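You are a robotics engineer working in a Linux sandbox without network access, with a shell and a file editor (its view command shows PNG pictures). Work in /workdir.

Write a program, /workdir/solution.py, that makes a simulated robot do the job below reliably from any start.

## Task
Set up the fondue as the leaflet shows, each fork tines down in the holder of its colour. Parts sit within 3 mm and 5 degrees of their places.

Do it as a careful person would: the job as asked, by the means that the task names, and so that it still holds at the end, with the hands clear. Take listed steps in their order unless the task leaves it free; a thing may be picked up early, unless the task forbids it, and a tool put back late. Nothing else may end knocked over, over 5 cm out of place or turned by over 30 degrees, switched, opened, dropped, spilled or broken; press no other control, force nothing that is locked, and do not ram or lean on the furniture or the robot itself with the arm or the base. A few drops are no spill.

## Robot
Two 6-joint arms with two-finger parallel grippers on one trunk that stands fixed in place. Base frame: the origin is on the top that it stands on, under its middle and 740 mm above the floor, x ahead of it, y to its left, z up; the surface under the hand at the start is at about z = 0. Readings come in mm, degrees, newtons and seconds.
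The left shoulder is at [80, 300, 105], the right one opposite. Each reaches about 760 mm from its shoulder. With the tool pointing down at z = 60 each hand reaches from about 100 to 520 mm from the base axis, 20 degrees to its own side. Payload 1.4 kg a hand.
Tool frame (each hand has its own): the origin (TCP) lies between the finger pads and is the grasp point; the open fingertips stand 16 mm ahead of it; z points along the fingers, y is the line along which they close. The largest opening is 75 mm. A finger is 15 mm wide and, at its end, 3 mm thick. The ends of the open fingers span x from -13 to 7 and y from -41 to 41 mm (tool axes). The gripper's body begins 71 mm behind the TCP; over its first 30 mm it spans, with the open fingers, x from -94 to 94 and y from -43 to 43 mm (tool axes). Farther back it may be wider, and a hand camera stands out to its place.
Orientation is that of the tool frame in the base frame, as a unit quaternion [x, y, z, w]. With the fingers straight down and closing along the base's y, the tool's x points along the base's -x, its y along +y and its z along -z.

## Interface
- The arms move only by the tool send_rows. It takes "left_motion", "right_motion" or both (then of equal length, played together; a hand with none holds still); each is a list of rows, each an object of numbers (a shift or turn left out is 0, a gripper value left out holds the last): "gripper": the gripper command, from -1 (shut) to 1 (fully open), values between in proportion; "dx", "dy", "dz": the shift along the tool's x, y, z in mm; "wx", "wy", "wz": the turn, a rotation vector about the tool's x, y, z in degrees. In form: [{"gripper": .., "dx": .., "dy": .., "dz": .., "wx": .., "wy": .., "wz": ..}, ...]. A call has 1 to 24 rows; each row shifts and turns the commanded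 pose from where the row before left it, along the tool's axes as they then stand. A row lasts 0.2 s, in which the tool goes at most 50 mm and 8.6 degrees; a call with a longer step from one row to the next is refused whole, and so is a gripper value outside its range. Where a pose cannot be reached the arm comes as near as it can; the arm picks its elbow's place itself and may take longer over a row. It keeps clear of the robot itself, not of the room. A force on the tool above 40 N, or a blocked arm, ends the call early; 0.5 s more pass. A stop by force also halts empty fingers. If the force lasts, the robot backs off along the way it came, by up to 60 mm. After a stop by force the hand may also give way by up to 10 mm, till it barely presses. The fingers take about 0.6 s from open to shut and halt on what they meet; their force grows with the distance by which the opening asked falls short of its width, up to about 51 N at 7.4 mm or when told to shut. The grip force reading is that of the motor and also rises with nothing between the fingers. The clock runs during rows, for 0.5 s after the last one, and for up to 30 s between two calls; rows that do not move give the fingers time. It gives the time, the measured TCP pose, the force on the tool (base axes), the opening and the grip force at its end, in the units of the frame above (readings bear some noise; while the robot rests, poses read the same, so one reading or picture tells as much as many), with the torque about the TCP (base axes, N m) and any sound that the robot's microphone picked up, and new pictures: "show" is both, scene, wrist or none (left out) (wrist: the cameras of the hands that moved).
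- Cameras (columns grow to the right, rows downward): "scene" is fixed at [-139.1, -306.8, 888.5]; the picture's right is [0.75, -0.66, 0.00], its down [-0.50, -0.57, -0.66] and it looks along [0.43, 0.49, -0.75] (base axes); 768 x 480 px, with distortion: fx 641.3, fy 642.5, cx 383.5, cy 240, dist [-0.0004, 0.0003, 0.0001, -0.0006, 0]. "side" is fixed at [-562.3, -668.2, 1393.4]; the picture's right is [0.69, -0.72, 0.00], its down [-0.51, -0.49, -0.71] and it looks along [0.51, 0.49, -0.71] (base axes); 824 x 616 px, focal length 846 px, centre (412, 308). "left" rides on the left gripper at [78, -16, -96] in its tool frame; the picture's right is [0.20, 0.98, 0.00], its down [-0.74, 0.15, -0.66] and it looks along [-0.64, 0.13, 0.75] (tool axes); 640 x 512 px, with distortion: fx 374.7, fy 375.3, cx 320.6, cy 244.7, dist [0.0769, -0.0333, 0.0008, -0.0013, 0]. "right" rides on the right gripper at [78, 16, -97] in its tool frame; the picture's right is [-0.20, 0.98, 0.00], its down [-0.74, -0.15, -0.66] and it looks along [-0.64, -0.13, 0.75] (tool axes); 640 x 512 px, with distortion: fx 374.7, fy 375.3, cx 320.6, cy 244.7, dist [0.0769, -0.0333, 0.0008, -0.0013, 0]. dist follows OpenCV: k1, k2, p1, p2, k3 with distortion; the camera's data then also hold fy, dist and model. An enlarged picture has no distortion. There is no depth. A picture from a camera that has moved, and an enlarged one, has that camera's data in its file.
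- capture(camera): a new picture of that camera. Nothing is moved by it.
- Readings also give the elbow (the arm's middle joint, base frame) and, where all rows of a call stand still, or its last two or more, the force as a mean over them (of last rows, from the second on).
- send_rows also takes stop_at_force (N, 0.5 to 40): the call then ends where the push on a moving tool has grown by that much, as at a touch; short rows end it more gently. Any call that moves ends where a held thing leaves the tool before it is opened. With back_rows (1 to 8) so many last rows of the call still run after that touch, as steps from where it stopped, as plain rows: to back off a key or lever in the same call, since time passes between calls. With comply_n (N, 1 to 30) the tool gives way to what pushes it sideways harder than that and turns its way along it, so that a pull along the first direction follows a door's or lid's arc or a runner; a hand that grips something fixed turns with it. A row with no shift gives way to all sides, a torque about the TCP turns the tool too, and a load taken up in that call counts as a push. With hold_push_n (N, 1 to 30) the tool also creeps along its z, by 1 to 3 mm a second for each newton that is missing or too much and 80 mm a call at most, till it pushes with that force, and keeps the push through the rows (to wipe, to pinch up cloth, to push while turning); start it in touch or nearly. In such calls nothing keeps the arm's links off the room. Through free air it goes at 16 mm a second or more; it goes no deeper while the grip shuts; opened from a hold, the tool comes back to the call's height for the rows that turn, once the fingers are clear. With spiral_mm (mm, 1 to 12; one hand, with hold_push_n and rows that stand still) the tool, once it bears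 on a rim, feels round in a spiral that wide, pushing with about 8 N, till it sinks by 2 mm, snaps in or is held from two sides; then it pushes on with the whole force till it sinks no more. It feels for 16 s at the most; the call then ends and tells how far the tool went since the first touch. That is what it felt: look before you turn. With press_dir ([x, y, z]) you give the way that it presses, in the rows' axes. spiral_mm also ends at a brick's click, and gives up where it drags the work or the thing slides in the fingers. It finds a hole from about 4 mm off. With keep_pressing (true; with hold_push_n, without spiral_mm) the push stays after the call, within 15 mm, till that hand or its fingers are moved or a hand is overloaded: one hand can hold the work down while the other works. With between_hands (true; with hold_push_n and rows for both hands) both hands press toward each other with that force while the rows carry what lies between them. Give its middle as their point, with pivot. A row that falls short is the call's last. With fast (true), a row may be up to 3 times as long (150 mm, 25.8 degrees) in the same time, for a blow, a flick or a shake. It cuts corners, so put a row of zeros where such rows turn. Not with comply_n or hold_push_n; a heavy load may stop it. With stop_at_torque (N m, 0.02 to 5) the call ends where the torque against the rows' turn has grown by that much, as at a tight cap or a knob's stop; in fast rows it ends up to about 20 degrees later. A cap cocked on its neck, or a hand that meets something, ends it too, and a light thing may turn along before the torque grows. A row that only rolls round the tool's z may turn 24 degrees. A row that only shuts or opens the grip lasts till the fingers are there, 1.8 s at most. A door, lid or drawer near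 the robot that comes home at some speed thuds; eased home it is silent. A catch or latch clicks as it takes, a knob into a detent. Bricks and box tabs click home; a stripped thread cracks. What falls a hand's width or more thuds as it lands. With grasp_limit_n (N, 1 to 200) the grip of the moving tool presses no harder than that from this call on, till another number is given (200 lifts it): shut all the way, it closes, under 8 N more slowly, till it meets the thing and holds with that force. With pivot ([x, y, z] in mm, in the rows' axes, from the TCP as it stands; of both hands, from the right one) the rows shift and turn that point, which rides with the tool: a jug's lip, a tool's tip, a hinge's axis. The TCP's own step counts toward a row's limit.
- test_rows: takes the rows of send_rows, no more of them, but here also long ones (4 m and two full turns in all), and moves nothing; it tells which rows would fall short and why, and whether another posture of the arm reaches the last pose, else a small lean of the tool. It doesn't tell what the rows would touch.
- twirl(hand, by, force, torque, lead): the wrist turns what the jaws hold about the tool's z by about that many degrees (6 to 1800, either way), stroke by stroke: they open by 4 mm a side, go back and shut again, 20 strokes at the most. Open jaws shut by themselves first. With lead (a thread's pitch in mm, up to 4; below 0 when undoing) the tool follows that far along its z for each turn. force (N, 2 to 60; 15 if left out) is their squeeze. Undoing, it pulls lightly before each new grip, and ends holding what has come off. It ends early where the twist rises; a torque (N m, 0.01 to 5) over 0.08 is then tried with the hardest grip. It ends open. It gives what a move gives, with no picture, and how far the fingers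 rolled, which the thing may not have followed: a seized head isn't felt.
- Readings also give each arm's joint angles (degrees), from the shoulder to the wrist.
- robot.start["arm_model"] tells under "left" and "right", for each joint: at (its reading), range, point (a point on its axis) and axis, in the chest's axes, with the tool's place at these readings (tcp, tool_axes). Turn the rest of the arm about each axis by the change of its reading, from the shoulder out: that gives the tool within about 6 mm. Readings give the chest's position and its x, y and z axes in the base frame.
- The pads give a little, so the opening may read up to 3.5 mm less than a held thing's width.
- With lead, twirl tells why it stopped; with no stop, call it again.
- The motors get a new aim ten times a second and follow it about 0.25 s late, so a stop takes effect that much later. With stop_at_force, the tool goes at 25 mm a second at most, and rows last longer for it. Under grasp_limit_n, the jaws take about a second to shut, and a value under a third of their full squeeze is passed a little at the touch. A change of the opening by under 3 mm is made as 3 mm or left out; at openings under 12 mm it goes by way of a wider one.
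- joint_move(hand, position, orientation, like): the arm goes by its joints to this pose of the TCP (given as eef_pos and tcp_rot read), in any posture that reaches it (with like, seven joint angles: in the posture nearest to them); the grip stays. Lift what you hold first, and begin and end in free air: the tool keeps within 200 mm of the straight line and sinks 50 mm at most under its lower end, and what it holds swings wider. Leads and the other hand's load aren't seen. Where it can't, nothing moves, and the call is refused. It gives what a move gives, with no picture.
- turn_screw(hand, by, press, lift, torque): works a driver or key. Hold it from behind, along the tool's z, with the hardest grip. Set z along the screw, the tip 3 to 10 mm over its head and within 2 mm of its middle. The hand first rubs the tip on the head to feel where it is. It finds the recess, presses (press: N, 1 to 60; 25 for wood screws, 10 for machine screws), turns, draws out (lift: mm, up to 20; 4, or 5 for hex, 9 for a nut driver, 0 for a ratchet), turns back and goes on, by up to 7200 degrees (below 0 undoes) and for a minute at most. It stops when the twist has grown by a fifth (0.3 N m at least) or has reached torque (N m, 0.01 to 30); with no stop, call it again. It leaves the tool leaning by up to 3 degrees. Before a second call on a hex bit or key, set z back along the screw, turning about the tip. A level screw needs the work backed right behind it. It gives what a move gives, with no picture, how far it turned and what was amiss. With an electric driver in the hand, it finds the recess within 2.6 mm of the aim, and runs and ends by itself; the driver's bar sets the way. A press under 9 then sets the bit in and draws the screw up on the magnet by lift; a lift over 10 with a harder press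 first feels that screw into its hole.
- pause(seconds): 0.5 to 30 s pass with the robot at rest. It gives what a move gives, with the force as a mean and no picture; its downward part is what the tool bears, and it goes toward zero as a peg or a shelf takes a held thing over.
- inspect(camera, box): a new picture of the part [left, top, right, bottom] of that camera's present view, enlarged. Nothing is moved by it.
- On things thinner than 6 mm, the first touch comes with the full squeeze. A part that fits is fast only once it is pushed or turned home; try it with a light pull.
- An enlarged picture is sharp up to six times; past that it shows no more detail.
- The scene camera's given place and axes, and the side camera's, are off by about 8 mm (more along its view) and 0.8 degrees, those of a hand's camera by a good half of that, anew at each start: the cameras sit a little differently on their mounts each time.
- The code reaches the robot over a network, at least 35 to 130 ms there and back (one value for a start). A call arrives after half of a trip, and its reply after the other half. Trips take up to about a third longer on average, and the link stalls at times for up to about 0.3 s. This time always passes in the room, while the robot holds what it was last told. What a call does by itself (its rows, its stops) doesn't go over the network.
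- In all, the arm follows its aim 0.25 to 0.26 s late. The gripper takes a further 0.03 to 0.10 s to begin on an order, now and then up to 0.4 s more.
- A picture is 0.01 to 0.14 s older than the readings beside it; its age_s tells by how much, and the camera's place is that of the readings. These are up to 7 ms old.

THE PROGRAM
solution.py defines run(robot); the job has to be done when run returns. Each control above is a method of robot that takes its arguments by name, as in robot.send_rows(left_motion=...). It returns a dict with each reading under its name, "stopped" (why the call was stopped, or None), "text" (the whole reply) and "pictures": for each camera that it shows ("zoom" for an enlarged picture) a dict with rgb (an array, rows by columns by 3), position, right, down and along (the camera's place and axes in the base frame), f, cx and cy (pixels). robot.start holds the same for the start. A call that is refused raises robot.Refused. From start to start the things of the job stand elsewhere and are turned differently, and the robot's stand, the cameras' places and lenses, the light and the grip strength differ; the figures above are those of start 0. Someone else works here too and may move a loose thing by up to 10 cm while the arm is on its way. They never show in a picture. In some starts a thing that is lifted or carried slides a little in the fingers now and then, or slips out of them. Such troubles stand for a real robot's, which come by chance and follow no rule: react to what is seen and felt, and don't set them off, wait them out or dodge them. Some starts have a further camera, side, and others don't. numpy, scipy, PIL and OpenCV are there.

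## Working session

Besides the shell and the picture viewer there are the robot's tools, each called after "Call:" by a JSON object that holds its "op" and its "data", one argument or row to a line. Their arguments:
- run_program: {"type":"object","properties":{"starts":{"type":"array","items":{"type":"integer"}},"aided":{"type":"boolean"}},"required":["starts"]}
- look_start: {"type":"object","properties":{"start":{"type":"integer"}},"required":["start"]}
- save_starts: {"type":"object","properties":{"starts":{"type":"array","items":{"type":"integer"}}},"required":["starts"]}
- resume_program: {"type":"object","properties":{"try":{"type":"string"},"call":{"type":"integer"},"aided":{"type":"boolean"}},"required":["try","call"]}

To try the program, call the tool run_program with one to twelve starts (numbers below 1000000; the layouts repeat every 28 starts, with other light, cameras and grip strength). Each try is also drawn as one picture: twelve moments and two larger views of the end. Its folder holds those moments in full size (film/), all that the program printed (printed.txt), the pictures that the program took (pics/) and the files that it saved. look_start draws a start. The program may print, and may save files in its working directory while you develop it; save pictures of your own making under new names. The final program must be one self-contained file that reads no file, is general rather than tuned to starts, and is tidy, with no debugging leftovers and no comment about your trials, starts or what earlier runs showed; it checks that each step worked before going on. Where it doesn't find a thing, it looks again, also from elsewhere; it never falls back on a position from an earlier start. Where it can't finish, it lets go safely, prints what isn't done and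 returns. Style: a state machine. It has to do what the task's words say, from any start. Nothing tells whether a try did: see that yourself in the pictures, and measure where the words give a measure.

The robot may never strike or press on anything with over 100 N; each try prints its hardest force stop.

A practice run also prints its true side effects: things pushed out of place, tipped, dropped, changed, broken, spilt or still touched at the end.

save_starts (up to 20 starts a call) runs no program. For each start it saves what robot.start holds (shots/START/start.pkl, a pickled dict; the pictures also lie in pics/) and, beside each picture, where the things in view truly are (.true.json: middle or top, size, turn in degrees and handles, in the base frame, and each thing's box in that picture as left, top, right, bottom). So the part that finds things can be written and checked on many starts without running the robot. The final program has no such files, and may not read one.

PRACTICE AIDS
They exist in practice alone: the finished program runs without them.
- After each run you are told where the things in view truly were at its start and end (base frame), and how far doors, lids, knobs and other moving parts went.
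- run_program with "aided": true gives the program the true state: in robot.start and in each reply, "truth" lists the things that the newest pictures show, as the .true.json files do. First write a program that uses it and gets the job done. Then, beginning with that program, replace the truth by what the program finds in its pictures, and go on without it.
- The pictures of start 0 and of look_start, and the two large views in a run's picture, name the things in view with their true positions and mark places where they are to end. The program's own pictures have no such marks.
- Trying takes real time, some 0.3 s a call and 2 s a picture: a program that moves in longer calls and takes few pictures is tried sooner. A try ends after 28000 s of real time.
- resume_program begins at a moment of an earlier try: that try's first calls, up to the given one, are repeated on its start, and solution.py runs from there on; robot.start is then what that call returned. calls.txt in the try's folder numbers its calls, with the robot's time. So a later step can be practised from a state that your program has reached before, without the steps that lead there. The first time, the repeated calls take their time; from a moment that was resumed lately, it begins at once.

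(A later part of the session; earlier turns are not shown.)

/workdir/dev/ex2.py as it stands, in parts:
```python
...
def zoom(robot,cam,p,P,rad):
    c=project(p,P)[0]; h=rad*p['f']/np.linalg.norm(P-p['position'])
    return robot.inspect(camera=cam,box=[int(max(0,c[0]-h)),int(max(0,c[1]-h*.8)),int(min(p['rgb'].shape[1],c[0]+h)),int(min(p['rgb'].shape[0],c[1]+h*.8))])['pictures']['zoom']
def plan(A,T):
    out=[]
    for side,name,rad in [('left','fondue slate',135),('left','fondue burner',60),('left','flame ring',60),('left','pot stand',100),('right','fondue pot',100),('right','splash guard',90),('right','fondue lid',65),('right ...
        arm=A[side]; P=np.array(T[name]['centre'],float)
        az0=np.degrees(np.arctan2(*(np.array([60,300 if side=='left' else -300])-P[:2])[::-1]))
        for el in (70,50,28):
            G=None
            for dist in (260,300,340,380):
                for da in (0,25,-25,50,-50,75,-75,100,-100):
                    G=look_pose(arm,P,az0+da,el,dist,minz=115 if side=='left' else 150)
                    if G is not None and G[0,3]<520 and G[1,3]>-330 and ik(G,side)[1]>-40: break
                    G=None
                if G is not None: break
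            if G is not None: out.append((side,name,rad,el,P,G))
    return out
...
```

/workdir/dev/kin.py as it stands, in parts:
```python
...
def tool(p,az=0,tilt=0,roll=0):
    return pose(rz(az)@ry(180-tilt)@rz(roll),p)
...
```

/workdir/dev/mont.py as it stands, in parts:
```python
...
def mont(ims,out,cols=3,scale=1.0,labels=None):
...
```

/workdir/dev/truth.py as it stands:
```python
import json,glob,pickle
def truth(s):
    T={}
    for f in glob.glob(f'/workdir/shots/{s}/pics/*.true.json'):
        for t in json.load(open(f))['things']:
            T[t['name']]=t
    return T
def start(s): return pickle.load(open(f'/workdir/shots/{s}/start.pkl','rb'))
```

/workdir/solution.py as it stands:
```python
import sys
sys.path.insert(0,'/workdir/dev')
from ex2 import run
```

View /workdir/view/a.png

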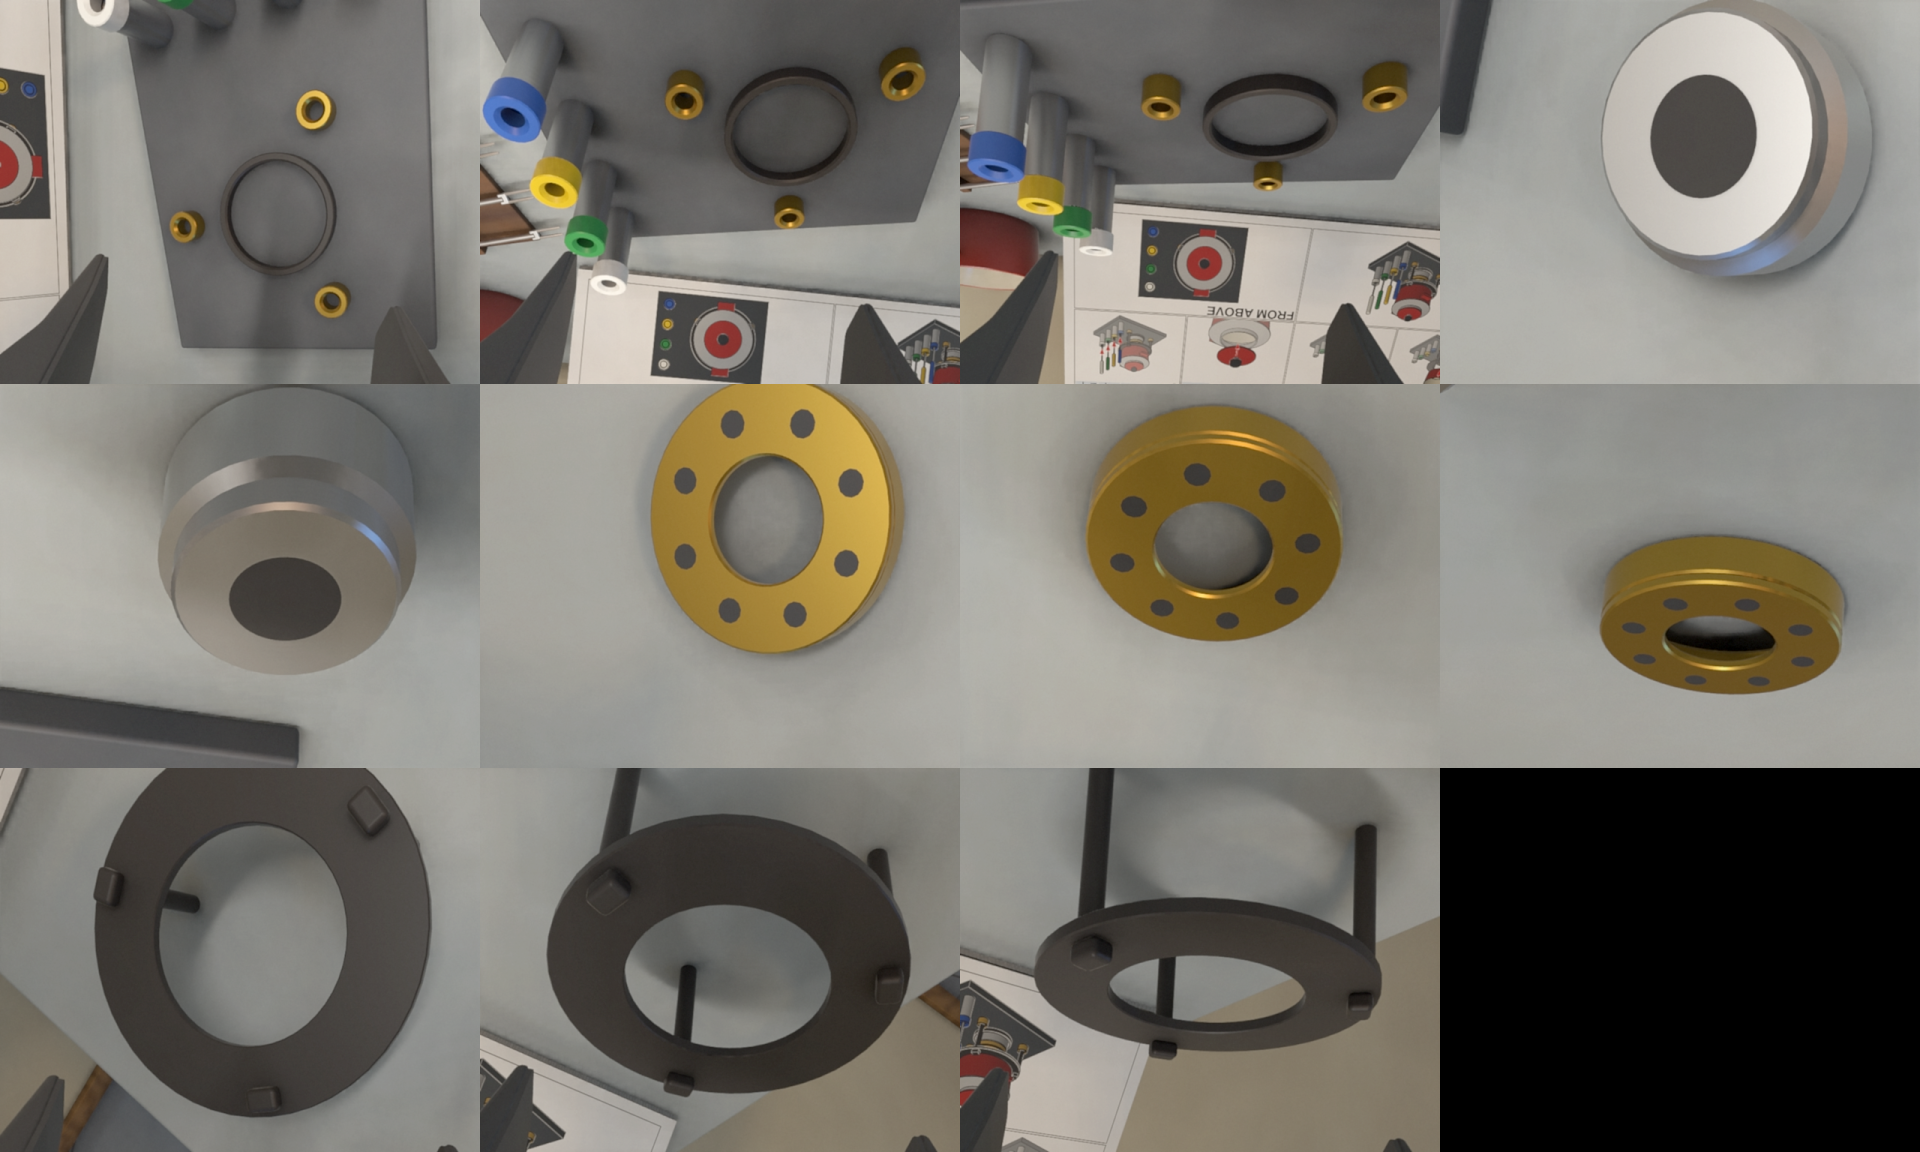

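View /workdir/view/b.png

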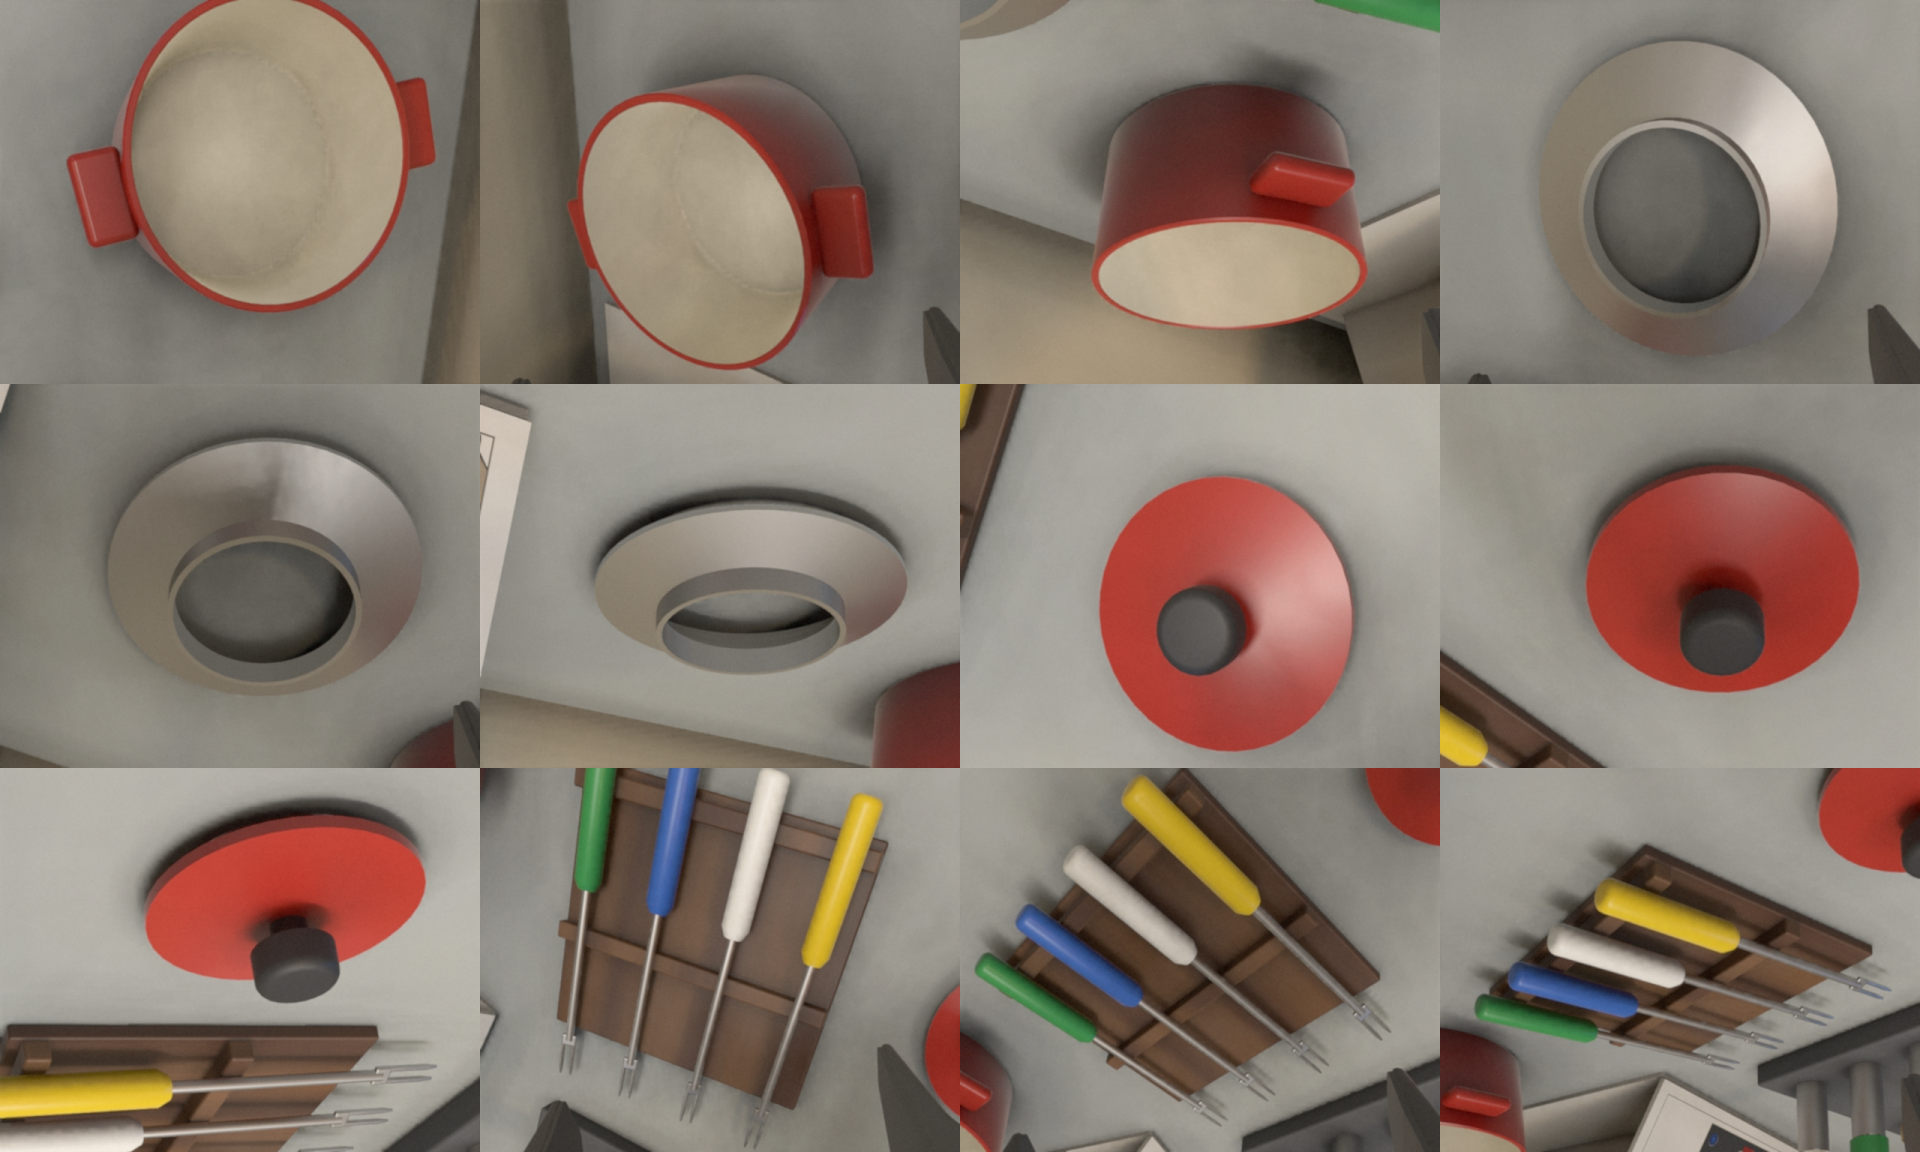

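```bash
cd /workdir; mkdir -p dev/src
cat > dev/src/a_geom.py <<'E'
import itertools

import cv2
import numpy as np
from scipy.spatial import ConvexHull
from scipy.spatial.transform import Rotation

RAD = np.pi / 180
UP = np.array([0.0, 0.0, 1.0])


# ---------------------------------------------------------------- poses (4x4 matrices; mm and degrees)

def pose(R=None, p=(0, 0, 0)):
    T = np.eye(4)
    if R is not None:
        T[:3, :3] = R
    T[:3, 3] = p
    return T


def rx(a):
    c, s = np.cos(a * RAD), np.sin(a * RAD)
    return np.array([[1, 0, 0], [0, c, -s], [0, s, c]])


def ry(a):
    c, s = np.cos(a * RAD), np.sin(a * RAD)
    return np.array([[c, 0, s], [0, 1, 0], [-s, 0, c]])


def rz(a):
    c, s = np.cos(a * RAD), np.sin(a * RAD)
    return np.array([[c, -s, 0], [s, c, 0], [0, 0, 1]])


def turn(vector):
    return cv2.Rodrigues(np.asarray(vector, float) * RAD)[0]


def turn_of(R):
    return Rotation.from_matrix(R).as_rotvec() / RAD


def inv(T):
    return pose(T[:3, :3].T, -T[:3, :3].T @ T[:3, 3])


def tidy(T):
    u, _, v = np.linalg.svd(T[:3, :3])
    return pose(u @ v, T[:3, 3])


def carry(T, points):
    return np.asarray(points) @ T[:3, :3].T + T[:3, 3]


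def change(A, B):
    """Shift and turn (about A's origin, in the outer axes) that take pose A to pose B."""
    return np.r_[B[:3, 3] - A[:3, 3], turn_of(B[:3, :3] @ A[:3, :3].T)]


def changed(T, step):
    return pose(turn(step[3:]) @ T[:3, :3], T[:3, 3] + step[:3])


def shifted(T, shift):
    return pose(T[:3, :3], T[:3, 3] + shift)


def norm(v):
    return np.linalg.norm(v, axis=-1)


def unit(v):
    return v / np.maximum(norm(v), 1e-9)[..., None]


def angle_between(a, b):
    return np.arccos(np.clip(unit(np.asarray(a, float)) @ unit(np.asarray(b, float)), -1, 1)) / RAD


def bearing(v):
    return np.arctan2(v[1], v[0]) / RAD


def wrap(a, period=360):
    return (a + period / 2) % period - period / 2


def polar(radius, angle, z=0.0):
    return np.array([radius * np.cos(angle * RAD), radius * np.sin(angle * RAD), z])


# ---------------------------------------------------------------- shapes

def corners(low, high, T=np.eye(4)):
    return carry(T, list(itertools.product(*zip(low, high))))


class Shape:
    """A thing's solids (upright tubes and convex hulls) and the edges that a camera sees on it."""

    def __init__(self, tubes=(), hulls=(), rings=(), walls=(), lines=()):
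        self.tubes = np.array(tubes, float).reshape(-1, 6)      # x, y, inner r, outer r, low z, high z
        self.hulls = [np.array(h, float) for h in hulls]
        self.planes = [np.unique(ConvexHull(h).equations.round(6), axis=0) for h in self.hulls]
        self.rings = list(rings)                                # x, y, r, z
        self.walls = list(walls)                                # x, y, r, low z, high z
        self.lines = [np.array(ends, float) for ends in lines]
        bounds = self.hulls + [corners((x - r, y - r, a), (x + r, y + r, b)) for x, y, _, r, a, b in self.tubes]
        self.low, self.high = np.vstack(bounds).min(0), np.vstack(bounds).max(0)
        self.middle, self.radius = (self.low + self.high) / 2, norm(self.high - self.low) / 2

    def edges(self, eye, spacing):
        """Points and tangents on the edges as seen from eye, in the shape's own frame."""
        points, tangents, lines = [], [], list(self.lines)
        for x, y, r, z in self.rings:
            count = max(12, int(2 * np.pi * r / spacing))
            a = np.arange(count) * 2 * np.pi / count
            points.append(np.c_[x + r * np.cos(a), y + r * np.sin(a), 0 * a + z])
            tangents.append(np.c_[-np.sin(a), np.cos(a), 0 * a])
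        for x, y, r, low, high in self.walls:
            away = eye[:2] - (x, y)
            if norm(away) > 1.2 * r:
                for sign in (1, -1):
                    foot = polar(r, bearing(away) + sign * np.arccos(r / norm(away)) / RAD) + (x, y, 0)
                    lines.append((foot + low * UP, foot + high * UP))
        for a, b in lines:
            count = max(2, int(norm(b - a) / spacing))
            points.append(a + np.outer((np.arange(count) + 0.5) / count, b - a))
            tangents.append(np.tile(unit(b - a), (count, 1)))
        return np.vstack(points), np.vstack(tangents)

    def hides(self, points, eye, grow=-0.25):
        """Which points the solids, grown by so much, hide from eye."""
        ray = eye - points
        ray[np.abs(ray) < 1e-6] = 1e-6
        hidden = np.zeros(len(points), bool)
        if len(self.tubes):
            x, y, inner, outer, low, high = self.tubes.T[:, :, None]
            px, py = points[:, 0] - x, points[:, 1] - y
            a = ray[:, 0] ** 2 + ray[:, 1] ** 2
            b, c = px * ray[:, 0] + py * ray[:, 1], px ** 2 + py ** 2
            root = np.sqrt(np.maximum(b * b - a * (c - (outer + grow) ** 2), 0))
            ends = (low - grow - points[:, 2]) / ray[:, 2], (high + grow - points[:, 2]) / ray[:, 2]
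            t0 = np.maximum(np.maximum((-b - root) / a, np.minimum(*ends)), 0)
            t1 = np.minimum(np.minimum((-b + root) / a, np.maximum(*ends)), 1)
            widest = np.maximum(a * t0 * t0 + 2 * b * t0, a * t1 * t1 + 2 * b * t1) + c
            hidden |= ((t1 > t0) & (widest > np.maximum(inner - grow, 0) ** 2)).any(0)
        for planes in self.planes:
            slope = ray @ planes[:, :3].T
            t = (grow - points @ planes[:, :3].T - planes[:, 3]) / np.where(slope == 0, 1e-9, slope)
            hidden |= np.where(slope < 0, t, 0).max(1).clip(0) < np.where(slope >= 0, t, 1).min(1).clip(None, 1)
        return hidden

    def distance(self, points):
        """Distance of each point from the solids (below zero inside)."""
        nearest = np.full(len(points), 1e4)
        if len(self.tubes):
            x, y, inner, outer, low, high = self.tubes.T[:, :, None]
            r = np.hypot(points[:, 0] - x, points[:, 1] - y)
            across = np.maximum(r - outer, np.where(inner > 0, inner - r, -1e4))
            along = np.maximum(points[:, 2] - high, low - points[:, 2])
            nearest = (np.hypot(across.clip(0), along.clip(0)) + np.maximum(across, along).clip(None, 0)).min(0)
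        for planes in self.planes:
            nearest = np.minimum(nearest, (points @ planes[:, :3].T + planes[:, 3]).max(1))
        return nearest
E
cat > dev/src/c_fit.py <<'E'
# ---------------------------------------------------------------- fitting shapes to the edges in pictures

class Frame:
    """A pose within a parent frame, with the shape that stands there, if any."""

    def __init__(self, T, shape=None, parent=None, name="", grow=-0.25):
        self.T, self.shape, self.parent, self.name, self.grow = np.array(T), shape, parent, name, grow

    @property
    def world(self):
        return self.T if self.parent is None else self.parent.world @ self.T

    def rides_on(self, other):
        return self is other or (self.parent is not None and self.parent.rides_on(other))


class View(Frame):
    """A picture and the pose of its camera."""

    def __init__(self, picture, T=None, parent=None, blockers=()):
        super().__init__(camera_pose(picture) if T is None else T, parent=parent)
        self.rgb, self.blockers = picture["rgb"], list(blockers)
        self.f = np.array([picture["f"], picture.get("fy", picture["f"])])
        self.centre = np.array([picture["cx"], picture["cy"]])
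        self.dist = picture.get("dist", np.zeros(5))
        self.size = np.array(self.rgb.shape[1::-1])
        self.levels = [cv2.GaussianBlur(np.sqrt(self.rgb.astype(np.float32) + 4) * 16, (0, 0), 0.7)]
        for _ in range(3):
            self.levels.append(cv2.pyrDown(self.levels[-1]))

    def project(self, points):
        """Pixels and depths of points in the base frame."""
        local = carry(inv(self.world), np.reshape(points, (-1, 3)))
        depth = local[:, 2]
        a, b = np.clip(local[:, :2] / np.maximum(depth, 1)[:, None], -1.3, 1.3).T
        k1, k2, p1, p2, _ = self.dist
        r = a * a + b * b
        gain = 1 + k1 * r + k2 * r * r
        bent = np.c_[a * gain + 2 * p1 * a * b + p2 * (r + 2 * a * a), b * gain + 2 * p2 * a * b + p1 * (r + 2 * b * b)]
        return bent * self.f + self.centre, depth

    def covers(self, pixels, depth, border=3):
        return (depth > 20) & (pixels > border).all(1) & (pixels < self.size - 1 - border).all(1)

    def sees(self, points, things=()):
        """Which points lie in the picture, hidden neither by the robot nor by these things."""
        seen = self.covers(*self.project(points))
        eye = self.world[:3, 3]
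        for thing in [*self.blockers, *things]:
            if seen.any():
                back = inv(thing.world)
                seen[seen] = ~thing.shape.hides(carry(back, points[seen]), carry(back, eye), thing.grow)
        return seen

    def sample(self, pixels, level=0):
        flat = (pixels.reshape(-1, pixels.shape[-2], 2) / 2 ** level).astype(np.float32)
        values = [cv2.remap(self.levels[level], flat[i:i + 30000], None, cv2.INTER_LINEAR,
                            borderMode=cv2.BORDER_REPLICATE) for i in range(0, len(flat), 30000)]
        return np.concatenate(values).reshape(*pixels.shape[:-1], 3)


def camera_pose(picture):
    return tidy(pose(np.c_[picture["right"], picture["down"], picture["along"]], picture["position"]))


class Trace:
    """The visible edge points of one thing in one view."""

    def __init__(self, view, thing, others, spacing=7):
        T, eye = thing.world, view.world[:3, 3]
        scale = norm(carry(T, thing.shape.middle) - eye) / view.f[0]
        points, tangents = thing.shape.edges(carry(inv(T), eye), max(spacing * scale, 0.8))
        points, tangents = carry(T, points), tangents @ T[:3, :3].T
        keep = view.sees(points, others) & (np.abs((unit(points - eye) * tangents).sum(1)) < 0.97)
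        self.view, self.thing, self.keep, self.points = view, thing, keep, points[keep]
        self.pixels = view.project(self.points)[0]
        self.along = unit(view.project(self.points + 0.1 * tangents[keep])[0] - self.pixels)
        self.normal = self.along[:, ::-1] * (1, -1)
        self.pull = np.stack([((view.project(self.points + axis)[0] - self.pixels) * self.normal).sum(1)
                              for axis in 0.1 * np.eye(3)], 1) / 0.1

    def slopes(self, frames):
        """Pixels by which each point moves across its edge for each mm and degree of each frame."""
        columns = []
        for frame in frames:
            sign = int(self.thing.rides_on(frame)) - int(self.view.rides_on(frame))
            axes = np.eye(3) if frame.parent is None else frame.parent.world[:3, :3]
            moment = np.cross(self.points - frame.world[:3, 3], self.pull) * RAD
            columns += [sign * self.pull @ axes, sign * moment @ axes]
        return np.hstack(columns)

    def search(self, reach, count=5):
        """Offsets and strengths of the clearest picture edges within reach across each point."""
        level = int(np.clip(np.ceil(np.log2(reach / 20)), 0, 3))
        step = 2 ** level
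        across = np.arange(-int(reach / step) - 2, int(reach / step) + 3) * step
        along = np.array([-2.5, -1.25, 0, 1.25, 2.5]) * min(step, 2)
        spots = (self.pixels[:, None, None] + along[:, None, None] * self.along[:, None, None]
                 + across[:, None] * self.normal[:, None, None])
        values = self.view.sample(spots, level)
        rises = (values[:, :, 2:] - values[:, :, :-2]) / 2
        rise = norm(rises.mean(1))
        sideways = norm(values[:, -1, 1:-1] - values[:, 0, 1:-1]) / (along[-1] - along[0]) * step
        left, mid, right = rise[:, :-2], rise[:, 1:-1], rise[:, 2:]
        peak = (mid > left) & (mid >= right) & (sideways[:, 1:-1] < 0.7 * mid)
        offset = across[2:-2] + step * 0.5 * (right - left) / np.maximum(2 * mid - left - right, 1e-6)
        floor = max(1.0, 2.2 * np.median(rise))
        strength = np.where(peak & (mid > floor), (mid - floor) / (mid - floor + 4), 0)
        best = np.argsort(-strength, 1)[:, :count]
        return np.take_along_axis(offset, best, 1), np.take_along_axis(strength, best, 1), step


class Fit:
    """Moves the free frames until the things' edges lie on the edges in the views.

    free maps each frame to how far it may be off (six standard deviations in its parent's axes, or a covariance).
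    """

    def __init__(self, views, things, free, others=(), starts=24):
        self.views, self.things, self.others = views, things, [*things, *others]
        self.frames = list(free)
        self.before = [frame.T.copy() for frame in self.frames]
        size = 6 * len(free)
        prior = np.zeros((size, size))
        for i, doubt in enumerate(free.values()):
            doubt = np.array(doubt, float)
            prior[6 * i:6 * i + 6, 6 * i:6 * i + 6] = doubt if doubt.ndim == 2 else np.diag(doubt ** 2 + 1e-8)
        self.firmness, self.cov, self.traces, self.support = np.linalg.inv(prior), prior, [], []
        spread = prior
        for _ in range(6):
            reach = self.improve(spread, starts if spread is prior else max(1, starts // 3))
            if reach <= 5:
                break
            spread = spread / 9 + self.cov * 8 / 9 * (reach > 12)
        self.improve(self.cov, 1)

    def improve(self, spread, starts):
        traces = [Trace(view, thing, self.others) for view in self.views for thing in self.things]
        self.traces = traces = [trace for trace in traces if len(trace.points) >= 3]
        self.support = []
        if not traces:
            return 0
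        slopes, offsets, strengths, coarse, fine, reaches = [], [], [], [], [], []
        for trace in traces:
            J = trace.slopes(self.frames)
            reach = np.clip(2.5 * np.percentile(np.sqrt(((J @ spread) * J).sum(1)), 80), 4, 150)
            offset, strength, step = trace.search(reach)
            slopes.append(J), offsets.append(offset), strengths.append(strength), reaches.append(reach)
            coarse.append(np.full(len(J), reach / 4)), fine.append(np.full(len(J), 0.8 * step))
        J, offsets, strengths = np.vstack(slopes), np.vstack(offsets), np.vstack(strengths)
        coarse, fine = np.concatenate(coarse), np.concatenate(fine)
        moved = np.concatenate([change(T, frame.T) for T, frame in zip(self.before, self.frames)])
        noise = np.random.default_rng(0).normal(size=(starts, len(moved)))
        noise[0] = 0
        steps = noise @ np.linalg.cholesky(spread + 1e-10 * np.eye(len(moved))).T
        squares = (J[:, :, None] * J[:, None, :]).reshape(len(J), -1)
        for blend in np.r_[np.linspace(1, 0, 9), 0, 0, 0]:
            width = fine * np.maximum(coarse / fine, 1) ** blend
            miss = (offsets - (steps @ J.T)[:, :, None]) / width[:, None]
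            match = strengths * np.exp(-0.5 * np.minimum(miss * miss, 60))
            total = match.sum(2) + 0.08
            weight = POINT_SHARE * match / total[:, :, None] / width[:, None] ** 2
            firm = (weight.sum(2) @ squares).reshape(starts, len(moved), -1) + self.firmness
            steps = np.linalg.solve(firm, ((weight * offsets).sum(2) @ J - self.firmness @ moved)[:, :, None])[:, :, 0]
        gain = POINT_SHARE * np.log(total / 0.08).sum(1) - 0.5 * (((steps + moved) @ self.firmness) * (steps + moved)).sum(1)
        best = gain.argmax()
        for i, frame in enumerate(self.frames):
            frame.T = changed(frame.T, steps[best, 6 * i:6 * i + 6])
        self.cov, self.gain = np.linalg.inv(firm[best]), gain[best]
        self.support = np.split(1 - 0.08 / total[best], np.cumsum([len(s) for s in slopes])[:-1])
        return max(reaches)

    def found(self, thing=None, view=None):
        """The share and the number of the edge points that lie on a picture edge."""
        hits = [s for t, s in zip(self.traces, self.support) if thing in (None, t.thing) and view in (None, t.view)]
        hits = np.concatenate(hits) > 0.5 if hits else np.zeros(1)
        return hits.mean(), int(hits.sum())

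    def doubt(self, frame):
        i = 6 * self.frames.index(frame)
        return self.cov[i:i + 6, i:i + 6]

    def undo(self):
        for frame, T in zip(self.frames, self.before):
            frame.T = T


POINT_SHARE = 0.15      # neighbouring edge points err alike, so each counts for only so much
E
cat > dev/dims.py <<'E'
import sys,pickle,json
sys.path.insert(0,'/workdir/dev')
exec(open('/workdir/dev/src/a_geom.py').read()); exec(open('/workdir/dev/src/c_fit.py').read())
from truth import *; from mont import mont
np.set_printoptions(precision=2,suppress=True,linewidth=200)
def draw(view,things,others=(),g=.75):
    im=np.ascontiguousarray((255*(view.rgb/255.)**g).astype('uint8'))
    for t in things:
        tr=Trace(view,t,[*things,*others],5)
        for p in tr.pixels: cv2.circle(im,(int(p[0]*16),int(p[1]*16)),14,(0,255,255),-1,cv2.LINE_AA,4)
    return im
def loop(pts): return [(a,b) for a,b in zip(pts,pts[1:]+pts[:1])]
def slate(d):
    c=d['cx']; t=d['t']
    S=[(c+polar(d['sr'],a)[0],polar(d['sr'],a)[1]) for a in (90,210,330)]
    H=[(d['hx'],d['hs']*k) for k in (-1.5,-.5,.5,1.5)]
    rect=lambda z:loop([(x,y,z) for x,y in((-105,-80),(105,-80),(105,80),(-105,80))])
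    return Shape(tubes=[(c,0,d['ri'],d['ro'],t,d['rz'])]+[(x,y,0,d['so'],t,d['sz']) for x,y in S]+[(x,y,0,d['hr'],t,68) for x,y in H]+[(x,y,0,d['co'],d['cz'],68) for x,y in H],
      hulls=[corners((-105,-80,0),(105,80,t))],
      rings=[(c,0,d['ri'],d['rz']),(c,0,d['ro'],d['rz']),(c,0,d['ri'],t),(c,0,d['ro'],t)]+[(x,y,r,z) for x,y in S for r,z in((d['so'],d['sz']),(d['so'],t),(d['si'],d['sz']))]+[(x,y,r,z) for x,y in H for r,z in((d['co'],68),(d['co'],d['cz']),(d['ci'],68))],
      walls=[(x,y,d['so'],t,d['sz']) for x,y in S]+[(x,y,d['co'],d['cz'],68) for x,y in H]+[(x,y,d['hr'],t,d['cz']) for x,y in H],lines=rect(t)+rect(0))
def loadpic(f):
    p=json.load(open(f[:-3]+'json')); p['rgb']=cv2.imread(f)[...,::-1].copy(); return p
def tpose(t): return pose(rz(t['yaw']),t['centre'][:2]+[0])
def refine(make,d,items,fixed=(),rounds=6,reach=8):
    """items: list of (view, thing). joint least squares on dims and poses"""
    keys=[k for k in d if k not in fixed]
    for r in range(rounds):
        A=[];b=[];n=len(keys)
        for j,(v,t) in enumerate(items):
            t.shape=make(d); tr=Trace(v,t,[t],5)
            o,s,_=tr.search(max(reach*(1-r/rounds),3)); sc=s*np.exp(-.5*(o/max(reach*.5*(1-r/rounds),1.2))**2); k=sc.argmax(1); i=np.arange(len(k))
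            w=np.sqrt(sc[i,k])*(sc[i,k]>.08); o=o[i,k]
            J=np.zeros((len(o),n+6*len(items))); J[:,n+6*j:n+6*j+6]=tr.slopes([t])
            eye=v.world[:3,3]; scale=max(5*norm(carry(t.T,t.shape.middle)-eye)/v.f[0],.8)
            P0=t.shape.edges(carry(inv(t.T),eye),scale)[0]
            for c,key in enumerate(keys):
                for h in (1e-4,-1e-4):
                    P1=make({**d,key:d[key]+h}).edges(carry(inv(t.T),eye),scale)[0]
                    if len(P1)==len(P0): break
                J[:,c]=(((P1-P0)[tr.keep]@t.T[:3,:3].T)*tr.pull).sum(1)/h
            A.append(J*w[:,None]);b.append(o*w)
        A=np.vstack(A);b=np.concatenate(b)
        N=A.T@A+np.eye(A.shape[1])*.3
        x=np.linalg.solve(N,A.T@b)
        for c,key in enumerate(keys): d[key]+=x[c]
        for j,(v,t) in enumerate(items): t.T=changed(t.T,x[n+6*j:n+6*j+6])
    sd=np.sqrt(np.diag(np.linalg.inv(N)))
    print('rms',np.sqrt((b**2).mean()).round(2),' '.join('%s=%.2f(%.2f)'%(k,d[k],sd[i]) for i,k in enumerate(keys)))
    for v,t in items: t.shape=make(d)
E
cd dev; python3 -c "
from dims import *
d=dict(cx=-28,t=10,sr=52,hx=85,hs=38,ri=29.5,ro=33.5,rz=16,so=8.5,si=6,sz=21,hr=8,co=9.5,ci=6,cz=58)
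v=View(loadpic('../runs/003_start2/pics/005_zoom.png'))
t=Frame(tpose(truth(2)['fondue slate']),slate(d))
a=draw(v,[t])
import time;t0=time.time()
F=Fit([v],[t],{t:[10,10,10,.8,.8,1]});print(F.found(),time.time()-t0)
mont([a,draw(v,[t])],'a',2)
"
```

```text
(np.float64(0.47416020671834624), 367) 0.12466859817504883
```

View /workdir/view/a.png

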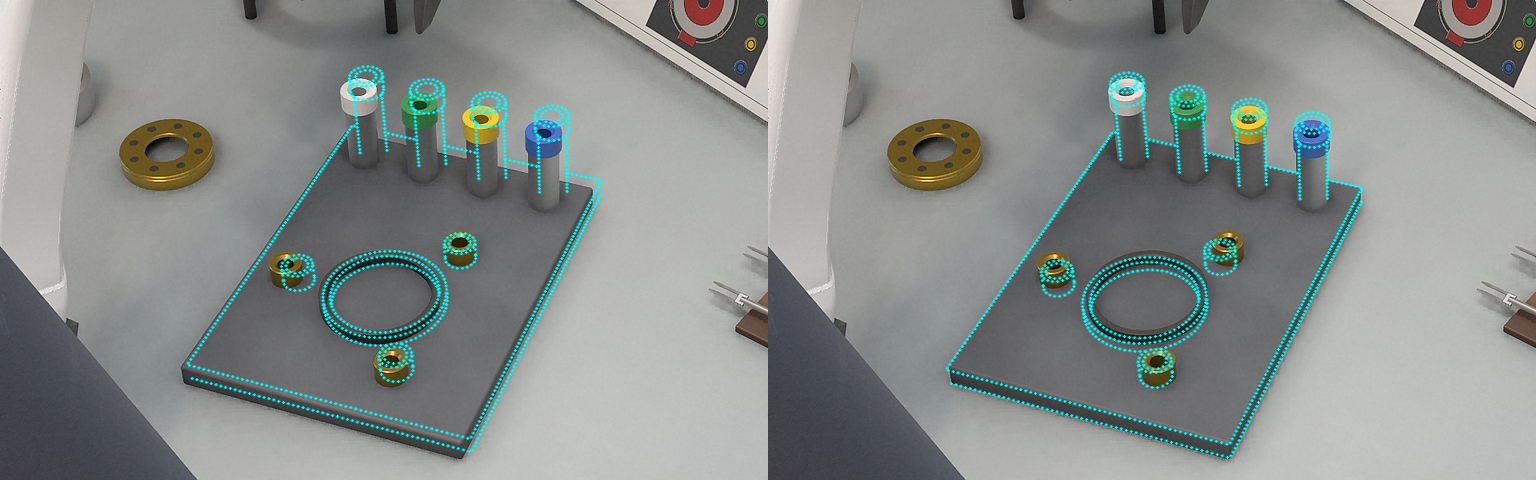

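```bash
cd /workdir/dev; cat > d1.py <<'E'
from dims import *
L=pickle.load(open('../runs/006_start0/log.pkl','rb'))
d=dict(cx=-24,t=12,sr=55,hx=82,hs=38,ri=29.5,ro=33.5,rz=17,so=9,si=6.3,sz=22,hr=8,co=9.5,ci=6,cz=58)
items=[(View(loadpic('../runs/003_start2/pics/005_zoom.png')),Frame(tpose(truth(2)['fondue slate']),slate(d)))]
for l in L[:3]:
    items.append((View(l['zoom']),Frame(tpose(truth(0)['fondue slate']),slate(d))))
for it in range(3):
    for v,t in items:
        F=Fit([v],[t],{t:[10,10,10,2,2,2] if it==0 else [2,2,2,1,1,1]},starts=100);print(F.found())
    refine(slate,d,items,reach=10)
for v,t in items: print(change(tpose(truth(0)['fondue slate']),t.T))
mont([draw(v,[t]) for v,t in items],'a',2)
E
python3 d1.py
```

```text
(np.float64(0.6428571428571429), 495)
(np.float64(0.5881481481481482), 397)
(np.float64(0.3915211970074813), 314)
(np.float64(0.42118863049095606), 326)
rms 0.39 cx=-24.98(0.06) t=13.06(0.07) sr=56.09(0.05) hx=82.14(0.10) hs=38.15(0.03) ri=30.61(0.05) ro=31.96(0.05) rz=18.72(0.08) so=8.09(0.04) si=4.85(0.05) sz=24.15(0.08) hr=8.99(0.04) co=10.40(0.03) ci=5.62(0.09) cz=56.73(0.08)
(np.float64(0.8196078431372549), 627)
(np.float64(0.6482334869431644), 422)
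(np.float64(0.6611039794608472), 515)
(np.float64(0.6635262449528937), 493)
rms 0.41 cx=-25.19(0.06) t=13.13(0.07) sr=56.18(0.05) hx=82.06(0.10) hs=38.13(0.04) ri=30.67(0.04) ro=31.50(0.05) rz=19.07(0.07) so=8.35(0.04) si=4.45(0.05) sz=24.88(0.08) hr=8.99(0.04) co=10.39(0.03) ci=4.62(0.07) cz=56.96(0.08)
(np.float64(0.8725617685305592), 671)
(np.float64(0.6291793313069909), 414)
(np.float64(0.6778350515463918), 526)
(np.float64(0.6924119241192412), 511)
rms 0.41 cx=-25.17(0.06) t=13.14(0.07) sr=56.17(0.05) hx=82.08(0.10) hs=38.12(0.04) ri=30.65(0.04) ro=31.48(0.05) rz=19.07(0.07) so=8.40(0.04) si=4.46(0.05) sz=24.93(0.08) hr=8.98(0.04) co=10.39(0.03) ci=4.55(0.07) cz=56.96(0.08)
[-105.02   20.32  -12.3     0.93   -0.41  102.91]
[-13.47   4.43   1.4    0.9    2.32  -1.53]
[-11.02  13.46   5.09   2.4    2.54  -1.64]
[-10.93  12.15  -3.02   2.68   2.47  -1.05]
```

View /workdir/view/a.png

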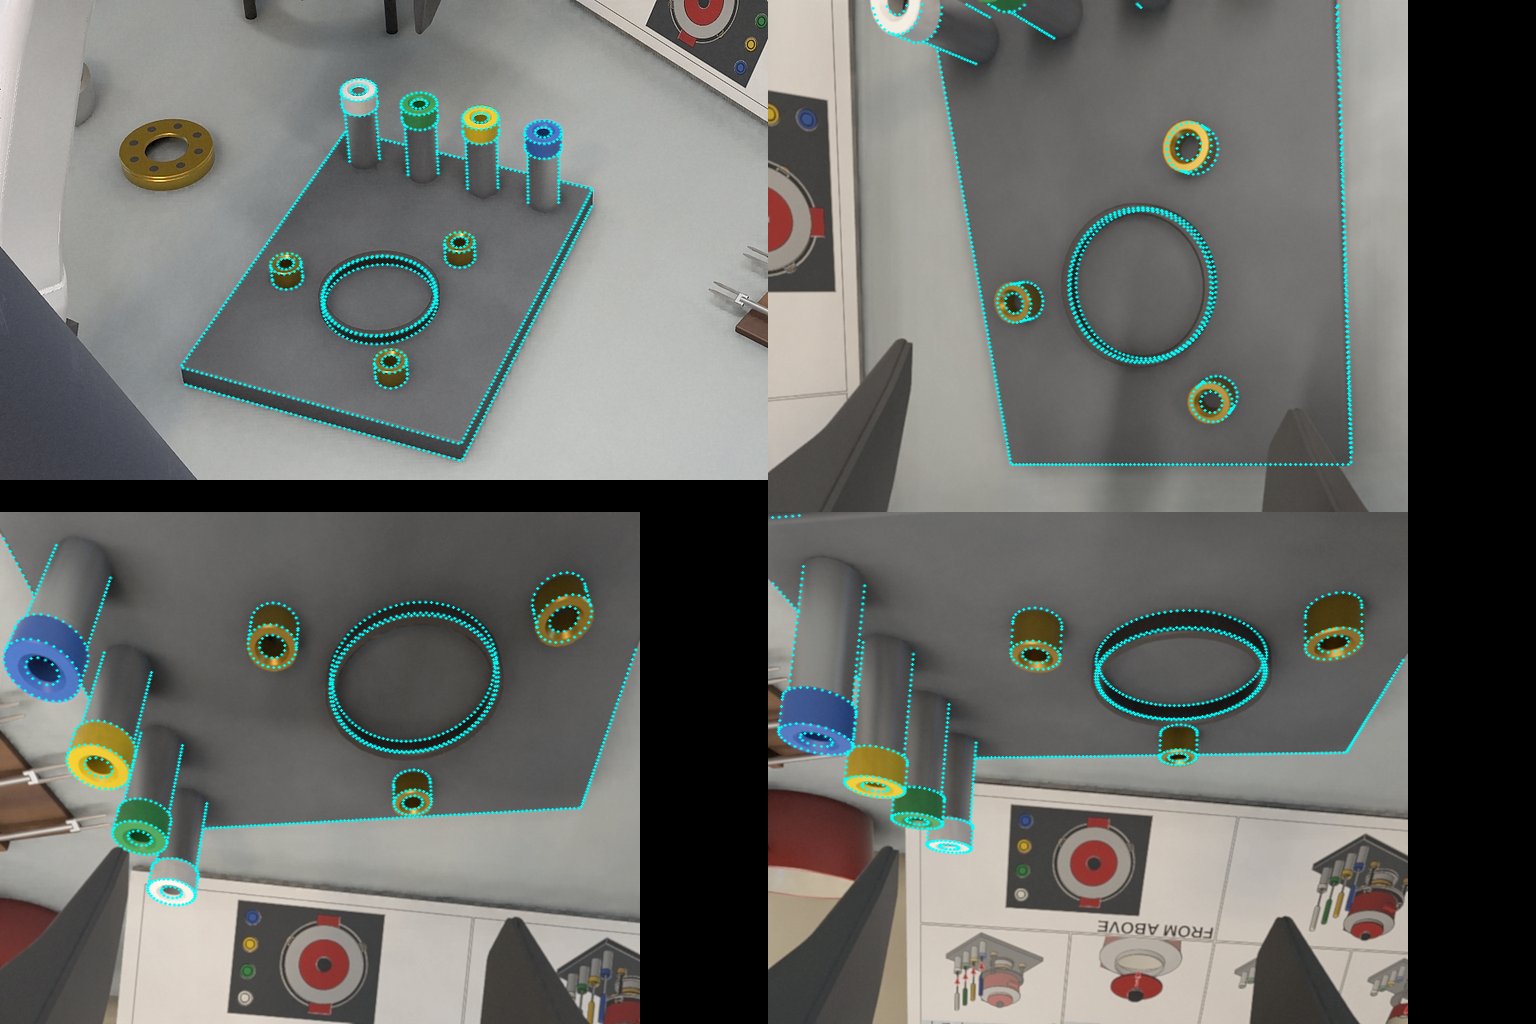

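```bash
cd /workdir/dev; cat > d2.py <<'E'
from dims import *
import dims
L=pickle.load(open('../runs/006_start0/log.pkl','rb'))
def slate2(d):
    s=slate(d); e=d['e']
    rect=lambda z:loop([(x*(105-e),y*(80-e),z) for x,y in((-1,-1),(1,-1),(1,1),(-1,1))])
    s2=Shape(s.tubes,[corners((-105+e,-80+e,d['b']),(105-e,80-e,12-d['e2']))],s.rings,s.walls,rect(12-d['e2'])+rect(d['b']))
    return s2
def burner(d): return Shape([(0,0,0,28,0,d['z1']),(0,0,0,d['r2'],0,d['z3']),(0,0,0,d['r3'],0,32)],rings=[(0,0,d['r0'],d['z0']),(0,0,28,d['z1']),(0,0,d['r2'],d['z2']),(0,0,d['r2'],d['z3']),(0,0,d['r3'],32),(0,0,d['rd'],32.1)],walls=[(0,0,28,0,d['z1'])])
def ring(d): return Shape([(0,0,d['ri'],d['r'],8,11),(0,0,24,28,0,9)],rings=[(0,0,d['r0'],d['z0']),(0,0,d['r'],11),(0,0,d['ri'],11)]+[(*polar(d['dr'],a)[:2],d['ds'],11.1) for a in range(0,360,45)],walls=[(0,0,28,0,9)])
def stand(d):
    P=[polar(56,a)[:2] for a in (90,210,330)]
    lug=[corners((d['l0'],-d['lw'],d['z1']),(d['l1'],d['lw'],d['lz']),pose(rz(a))) for a in (90,210,330)]
    ln=[]
    for c in lug: ln+=loop([c[i] for i in (1,3,7,5)])
    return Shape([(0,0,d['ri'],62,d['z0'],d['z1'])]+[(x,y,0,d['lr'],0,d['z0']) for x,y in P],lug,rings=[(0,0,r,z) for r in (d['ri'],62) for z in (d['z0'],d['z1'])]+[(x,y,d['lr']-.3,0.3) for x,y in P],walls=[(x,y,d['lr'],0,d['z0']) for x,y in P],lines=ln)
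def pot(d):
    ears=[corners((-d['ew'],50,d['e0']),(d['ew'],d['el'],d['e1']),pose(rz(a))) for a in (0,180)]
    ln=[]
    for a in (0,180):
        for z in (d['e0'],d['e1']):
            P=carry(pose(rz(a)),[(-d['ew'],54,z),(-d['ew'],d['el'],z),(d['ew'],d['el'],z),(d['ew'],54,z)]); ln+=list(zip(P,P[1:]))
    return Shape([(0,0,d['ri'],min(53,d['rb']),0,d['zt']),(0,0,0,51,0,4)],ears,rings=[(0,0,53,d['zt']),(0,0,d['ri'],d['zt']),(0,0,d['rb'],0)],walls=[(0,0,d['rw'],0,50)],lines=ln)
def guard(d): return Shape([(0,0,d['ri'],d['ro'],d['z2'],24),(0,0,50,56,d['z0'],d['z1']),(0,0,38,42,d['z1'],d['z1']+4)],rings=[(0,0,56,d['z0']),(0,0,56,d['z1']),(0,0,d['ro'],d['z2']),(0,0,d['ro'],24),(0,0,d['ri'],24),(0,0,d['ri'],d['z3'])],walls=[(0,0,d['ro'],d['z2'],24)])
def lid(d): return Shape([(0,0,0,36,d['z0'],d['z1']),(0,0,0,d['kr'],d['k0'],d['k1']),(0,0,0,d['nr'],0,25),(0,0,0,18,5,d['z1']+3)],rings=[(0,0,36,d['z0']),(0,0,36,d['z1']),(0,0,d['kr'],d['k0']),(0,0,d['kr'],d['k1'])],walls=[(0,0,d['kr'],d['k0'],d['k1']),(0,0,d['nr'],13,d['k0'])])
S=[('fondue slate',slate2,dict(cx=-25,t=12,sr=56,hx=82,hs=38,ri=29.3,ro=33,rz=18,so=8.5,si=4.5,sz=24,hr=9,co=10.4,ci=4.5,cz=57,e=.5,e2=.5,b=.5),('t','sz','sr'),[5]),
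('fondue burner',burner,dict(r0=28,z0=0.3,z1=20,r2=24,z2=24,z3=30.5,r3=22.5,rd=11),(),[]),
('flame ring',ring,dict(r0=28,z0=0.3,r=27.3,ri=12,dr=20,ds=2.5),(),[5]),
('pot stand',stand,dict(ri=36,z0=61,z1=65,lr=3.5,l0=54,l1=62,lw=5,lz=70.5),(),[]),
('fondue pot',pot,dict(ri=50,rb=52,rw=53,zt=56,ew=17,el=70,e0=39,e1=46),(),[7]),
('splash guard',guard,dict(ri=30,ro=32,z0=4,z1=6,z2=16,z3=15),(),[7]),
('fondue lid',lid,dict(z0=4,z1=7,kr=10.7,k0=18,k1=28,nr=4.5),('k1',),[8])]
if __name__=='__main__':
  ims=[]
  for name,make,d,fixed,extra in S:
    if name.split()[1] not in sys.argv[1:]: continue
    items=[(View(loadpic('../runs/003_start2/pics/00%d_zoom.png'%k)),Frame(tpose(truth(2)[name]),make(d))) for k in extra]
    items+=[(View(l['zoom']),Frame(tpose(truth(0)[name]),make(d))) for l in L if l['name']==name]
    for it in range(3):
        for v,t in items:
            F=Fit([v],[t],{t:[10,10,10,2,2,4] if it==0 else [2,2,2,1,1,1]},starts=200)
        refine(make,d,items,fixed,reach=8)
    print(name,[change(tpose(truth(0)[name]),t.T).round(1) for v,t in items[len(extra):]])
    if name!='fondue slate': ims+=[draw(v,[t])[:,-640:] for v,t in items[len(extra):]]
  mont(ims,'a',3,.85)
E
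python3 d2.py slate burner ring stand | grep -v '^$' | awk '/^rms/{l=$0;next}{print l; print}'
```

```text
rms 0.4 cx=-25.02(0.07) hx=82.00(0.10) hs=38.17(0.04) ri=30.90(0.05) ro=30.90(0.05) rz=18.61(0.06) so=8.27(0.04) si=4.47(0.05) hr=9.00(0.04) co=10.39(0.03) ci=4.96(0.08) cz=56.79(0.08) e=0.00(0.07) e2=-0.93(0.08) b=0.50(0.16)
fondue slate [array([-13.5,   4.5,   1.5,   0.9,   2.1,  -1.5]), array([-11. ,  13.5,   5.4,   2.5,   2.6,  -1.7]), array([-10.6,  12.1,  -2.8,   2.9,   2.5,  -1.2])]
rms 0.32 r0=27.45(0.36) z0=-0.70(0.62) z1=21.88(0.05) r2=24.42(0.02) z2=23.77(0.07) z3=30.63(0.04) r3=23.57(0.02) rd=11.94(0.02)
fondue burner [array([-13.6, -12.5,   8.5,  -1.4,   4. ,   0. ]), array([-15.2,   9.5,   7.3,   1.9,   3.7,   0.4])]
rms 0.21 r0=28.10(0.09) z0=-0.83(0.11) r=28.19(0.05) ri=13.80(0.03) dr=21.01(0.04) ds=2.72(0.01)
flame ring [array([ -7.8, -16. ,   1.6,  -1.3,   3.3,  -1.3]), array([-12.4,  -4.8,   1.9,   0.1,   4.4,  -1.2]), array([-6. ,  9.2,  9.9,  3. ,  3.6, -1.4])]
rms 0.32 ri=36.06(0.02) z0=60.88(0.75) z1=64.90(0.75) lr=3.83(0.02) l0=50.75(0.16) l1=60.57(0.10) lw=5.76(0.10) lz=70.98(0.75)
pot stand [array([-13.4,  -8.4,  -1.4,   0.2,   3.6,  -1. ]), array([-16.3,  -0.1,   2.7,   1.1,   3.7,  -0.9]), array([-15.8,   0.1,  -6.3,   1.3,   3.8,  -0.1])]
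```

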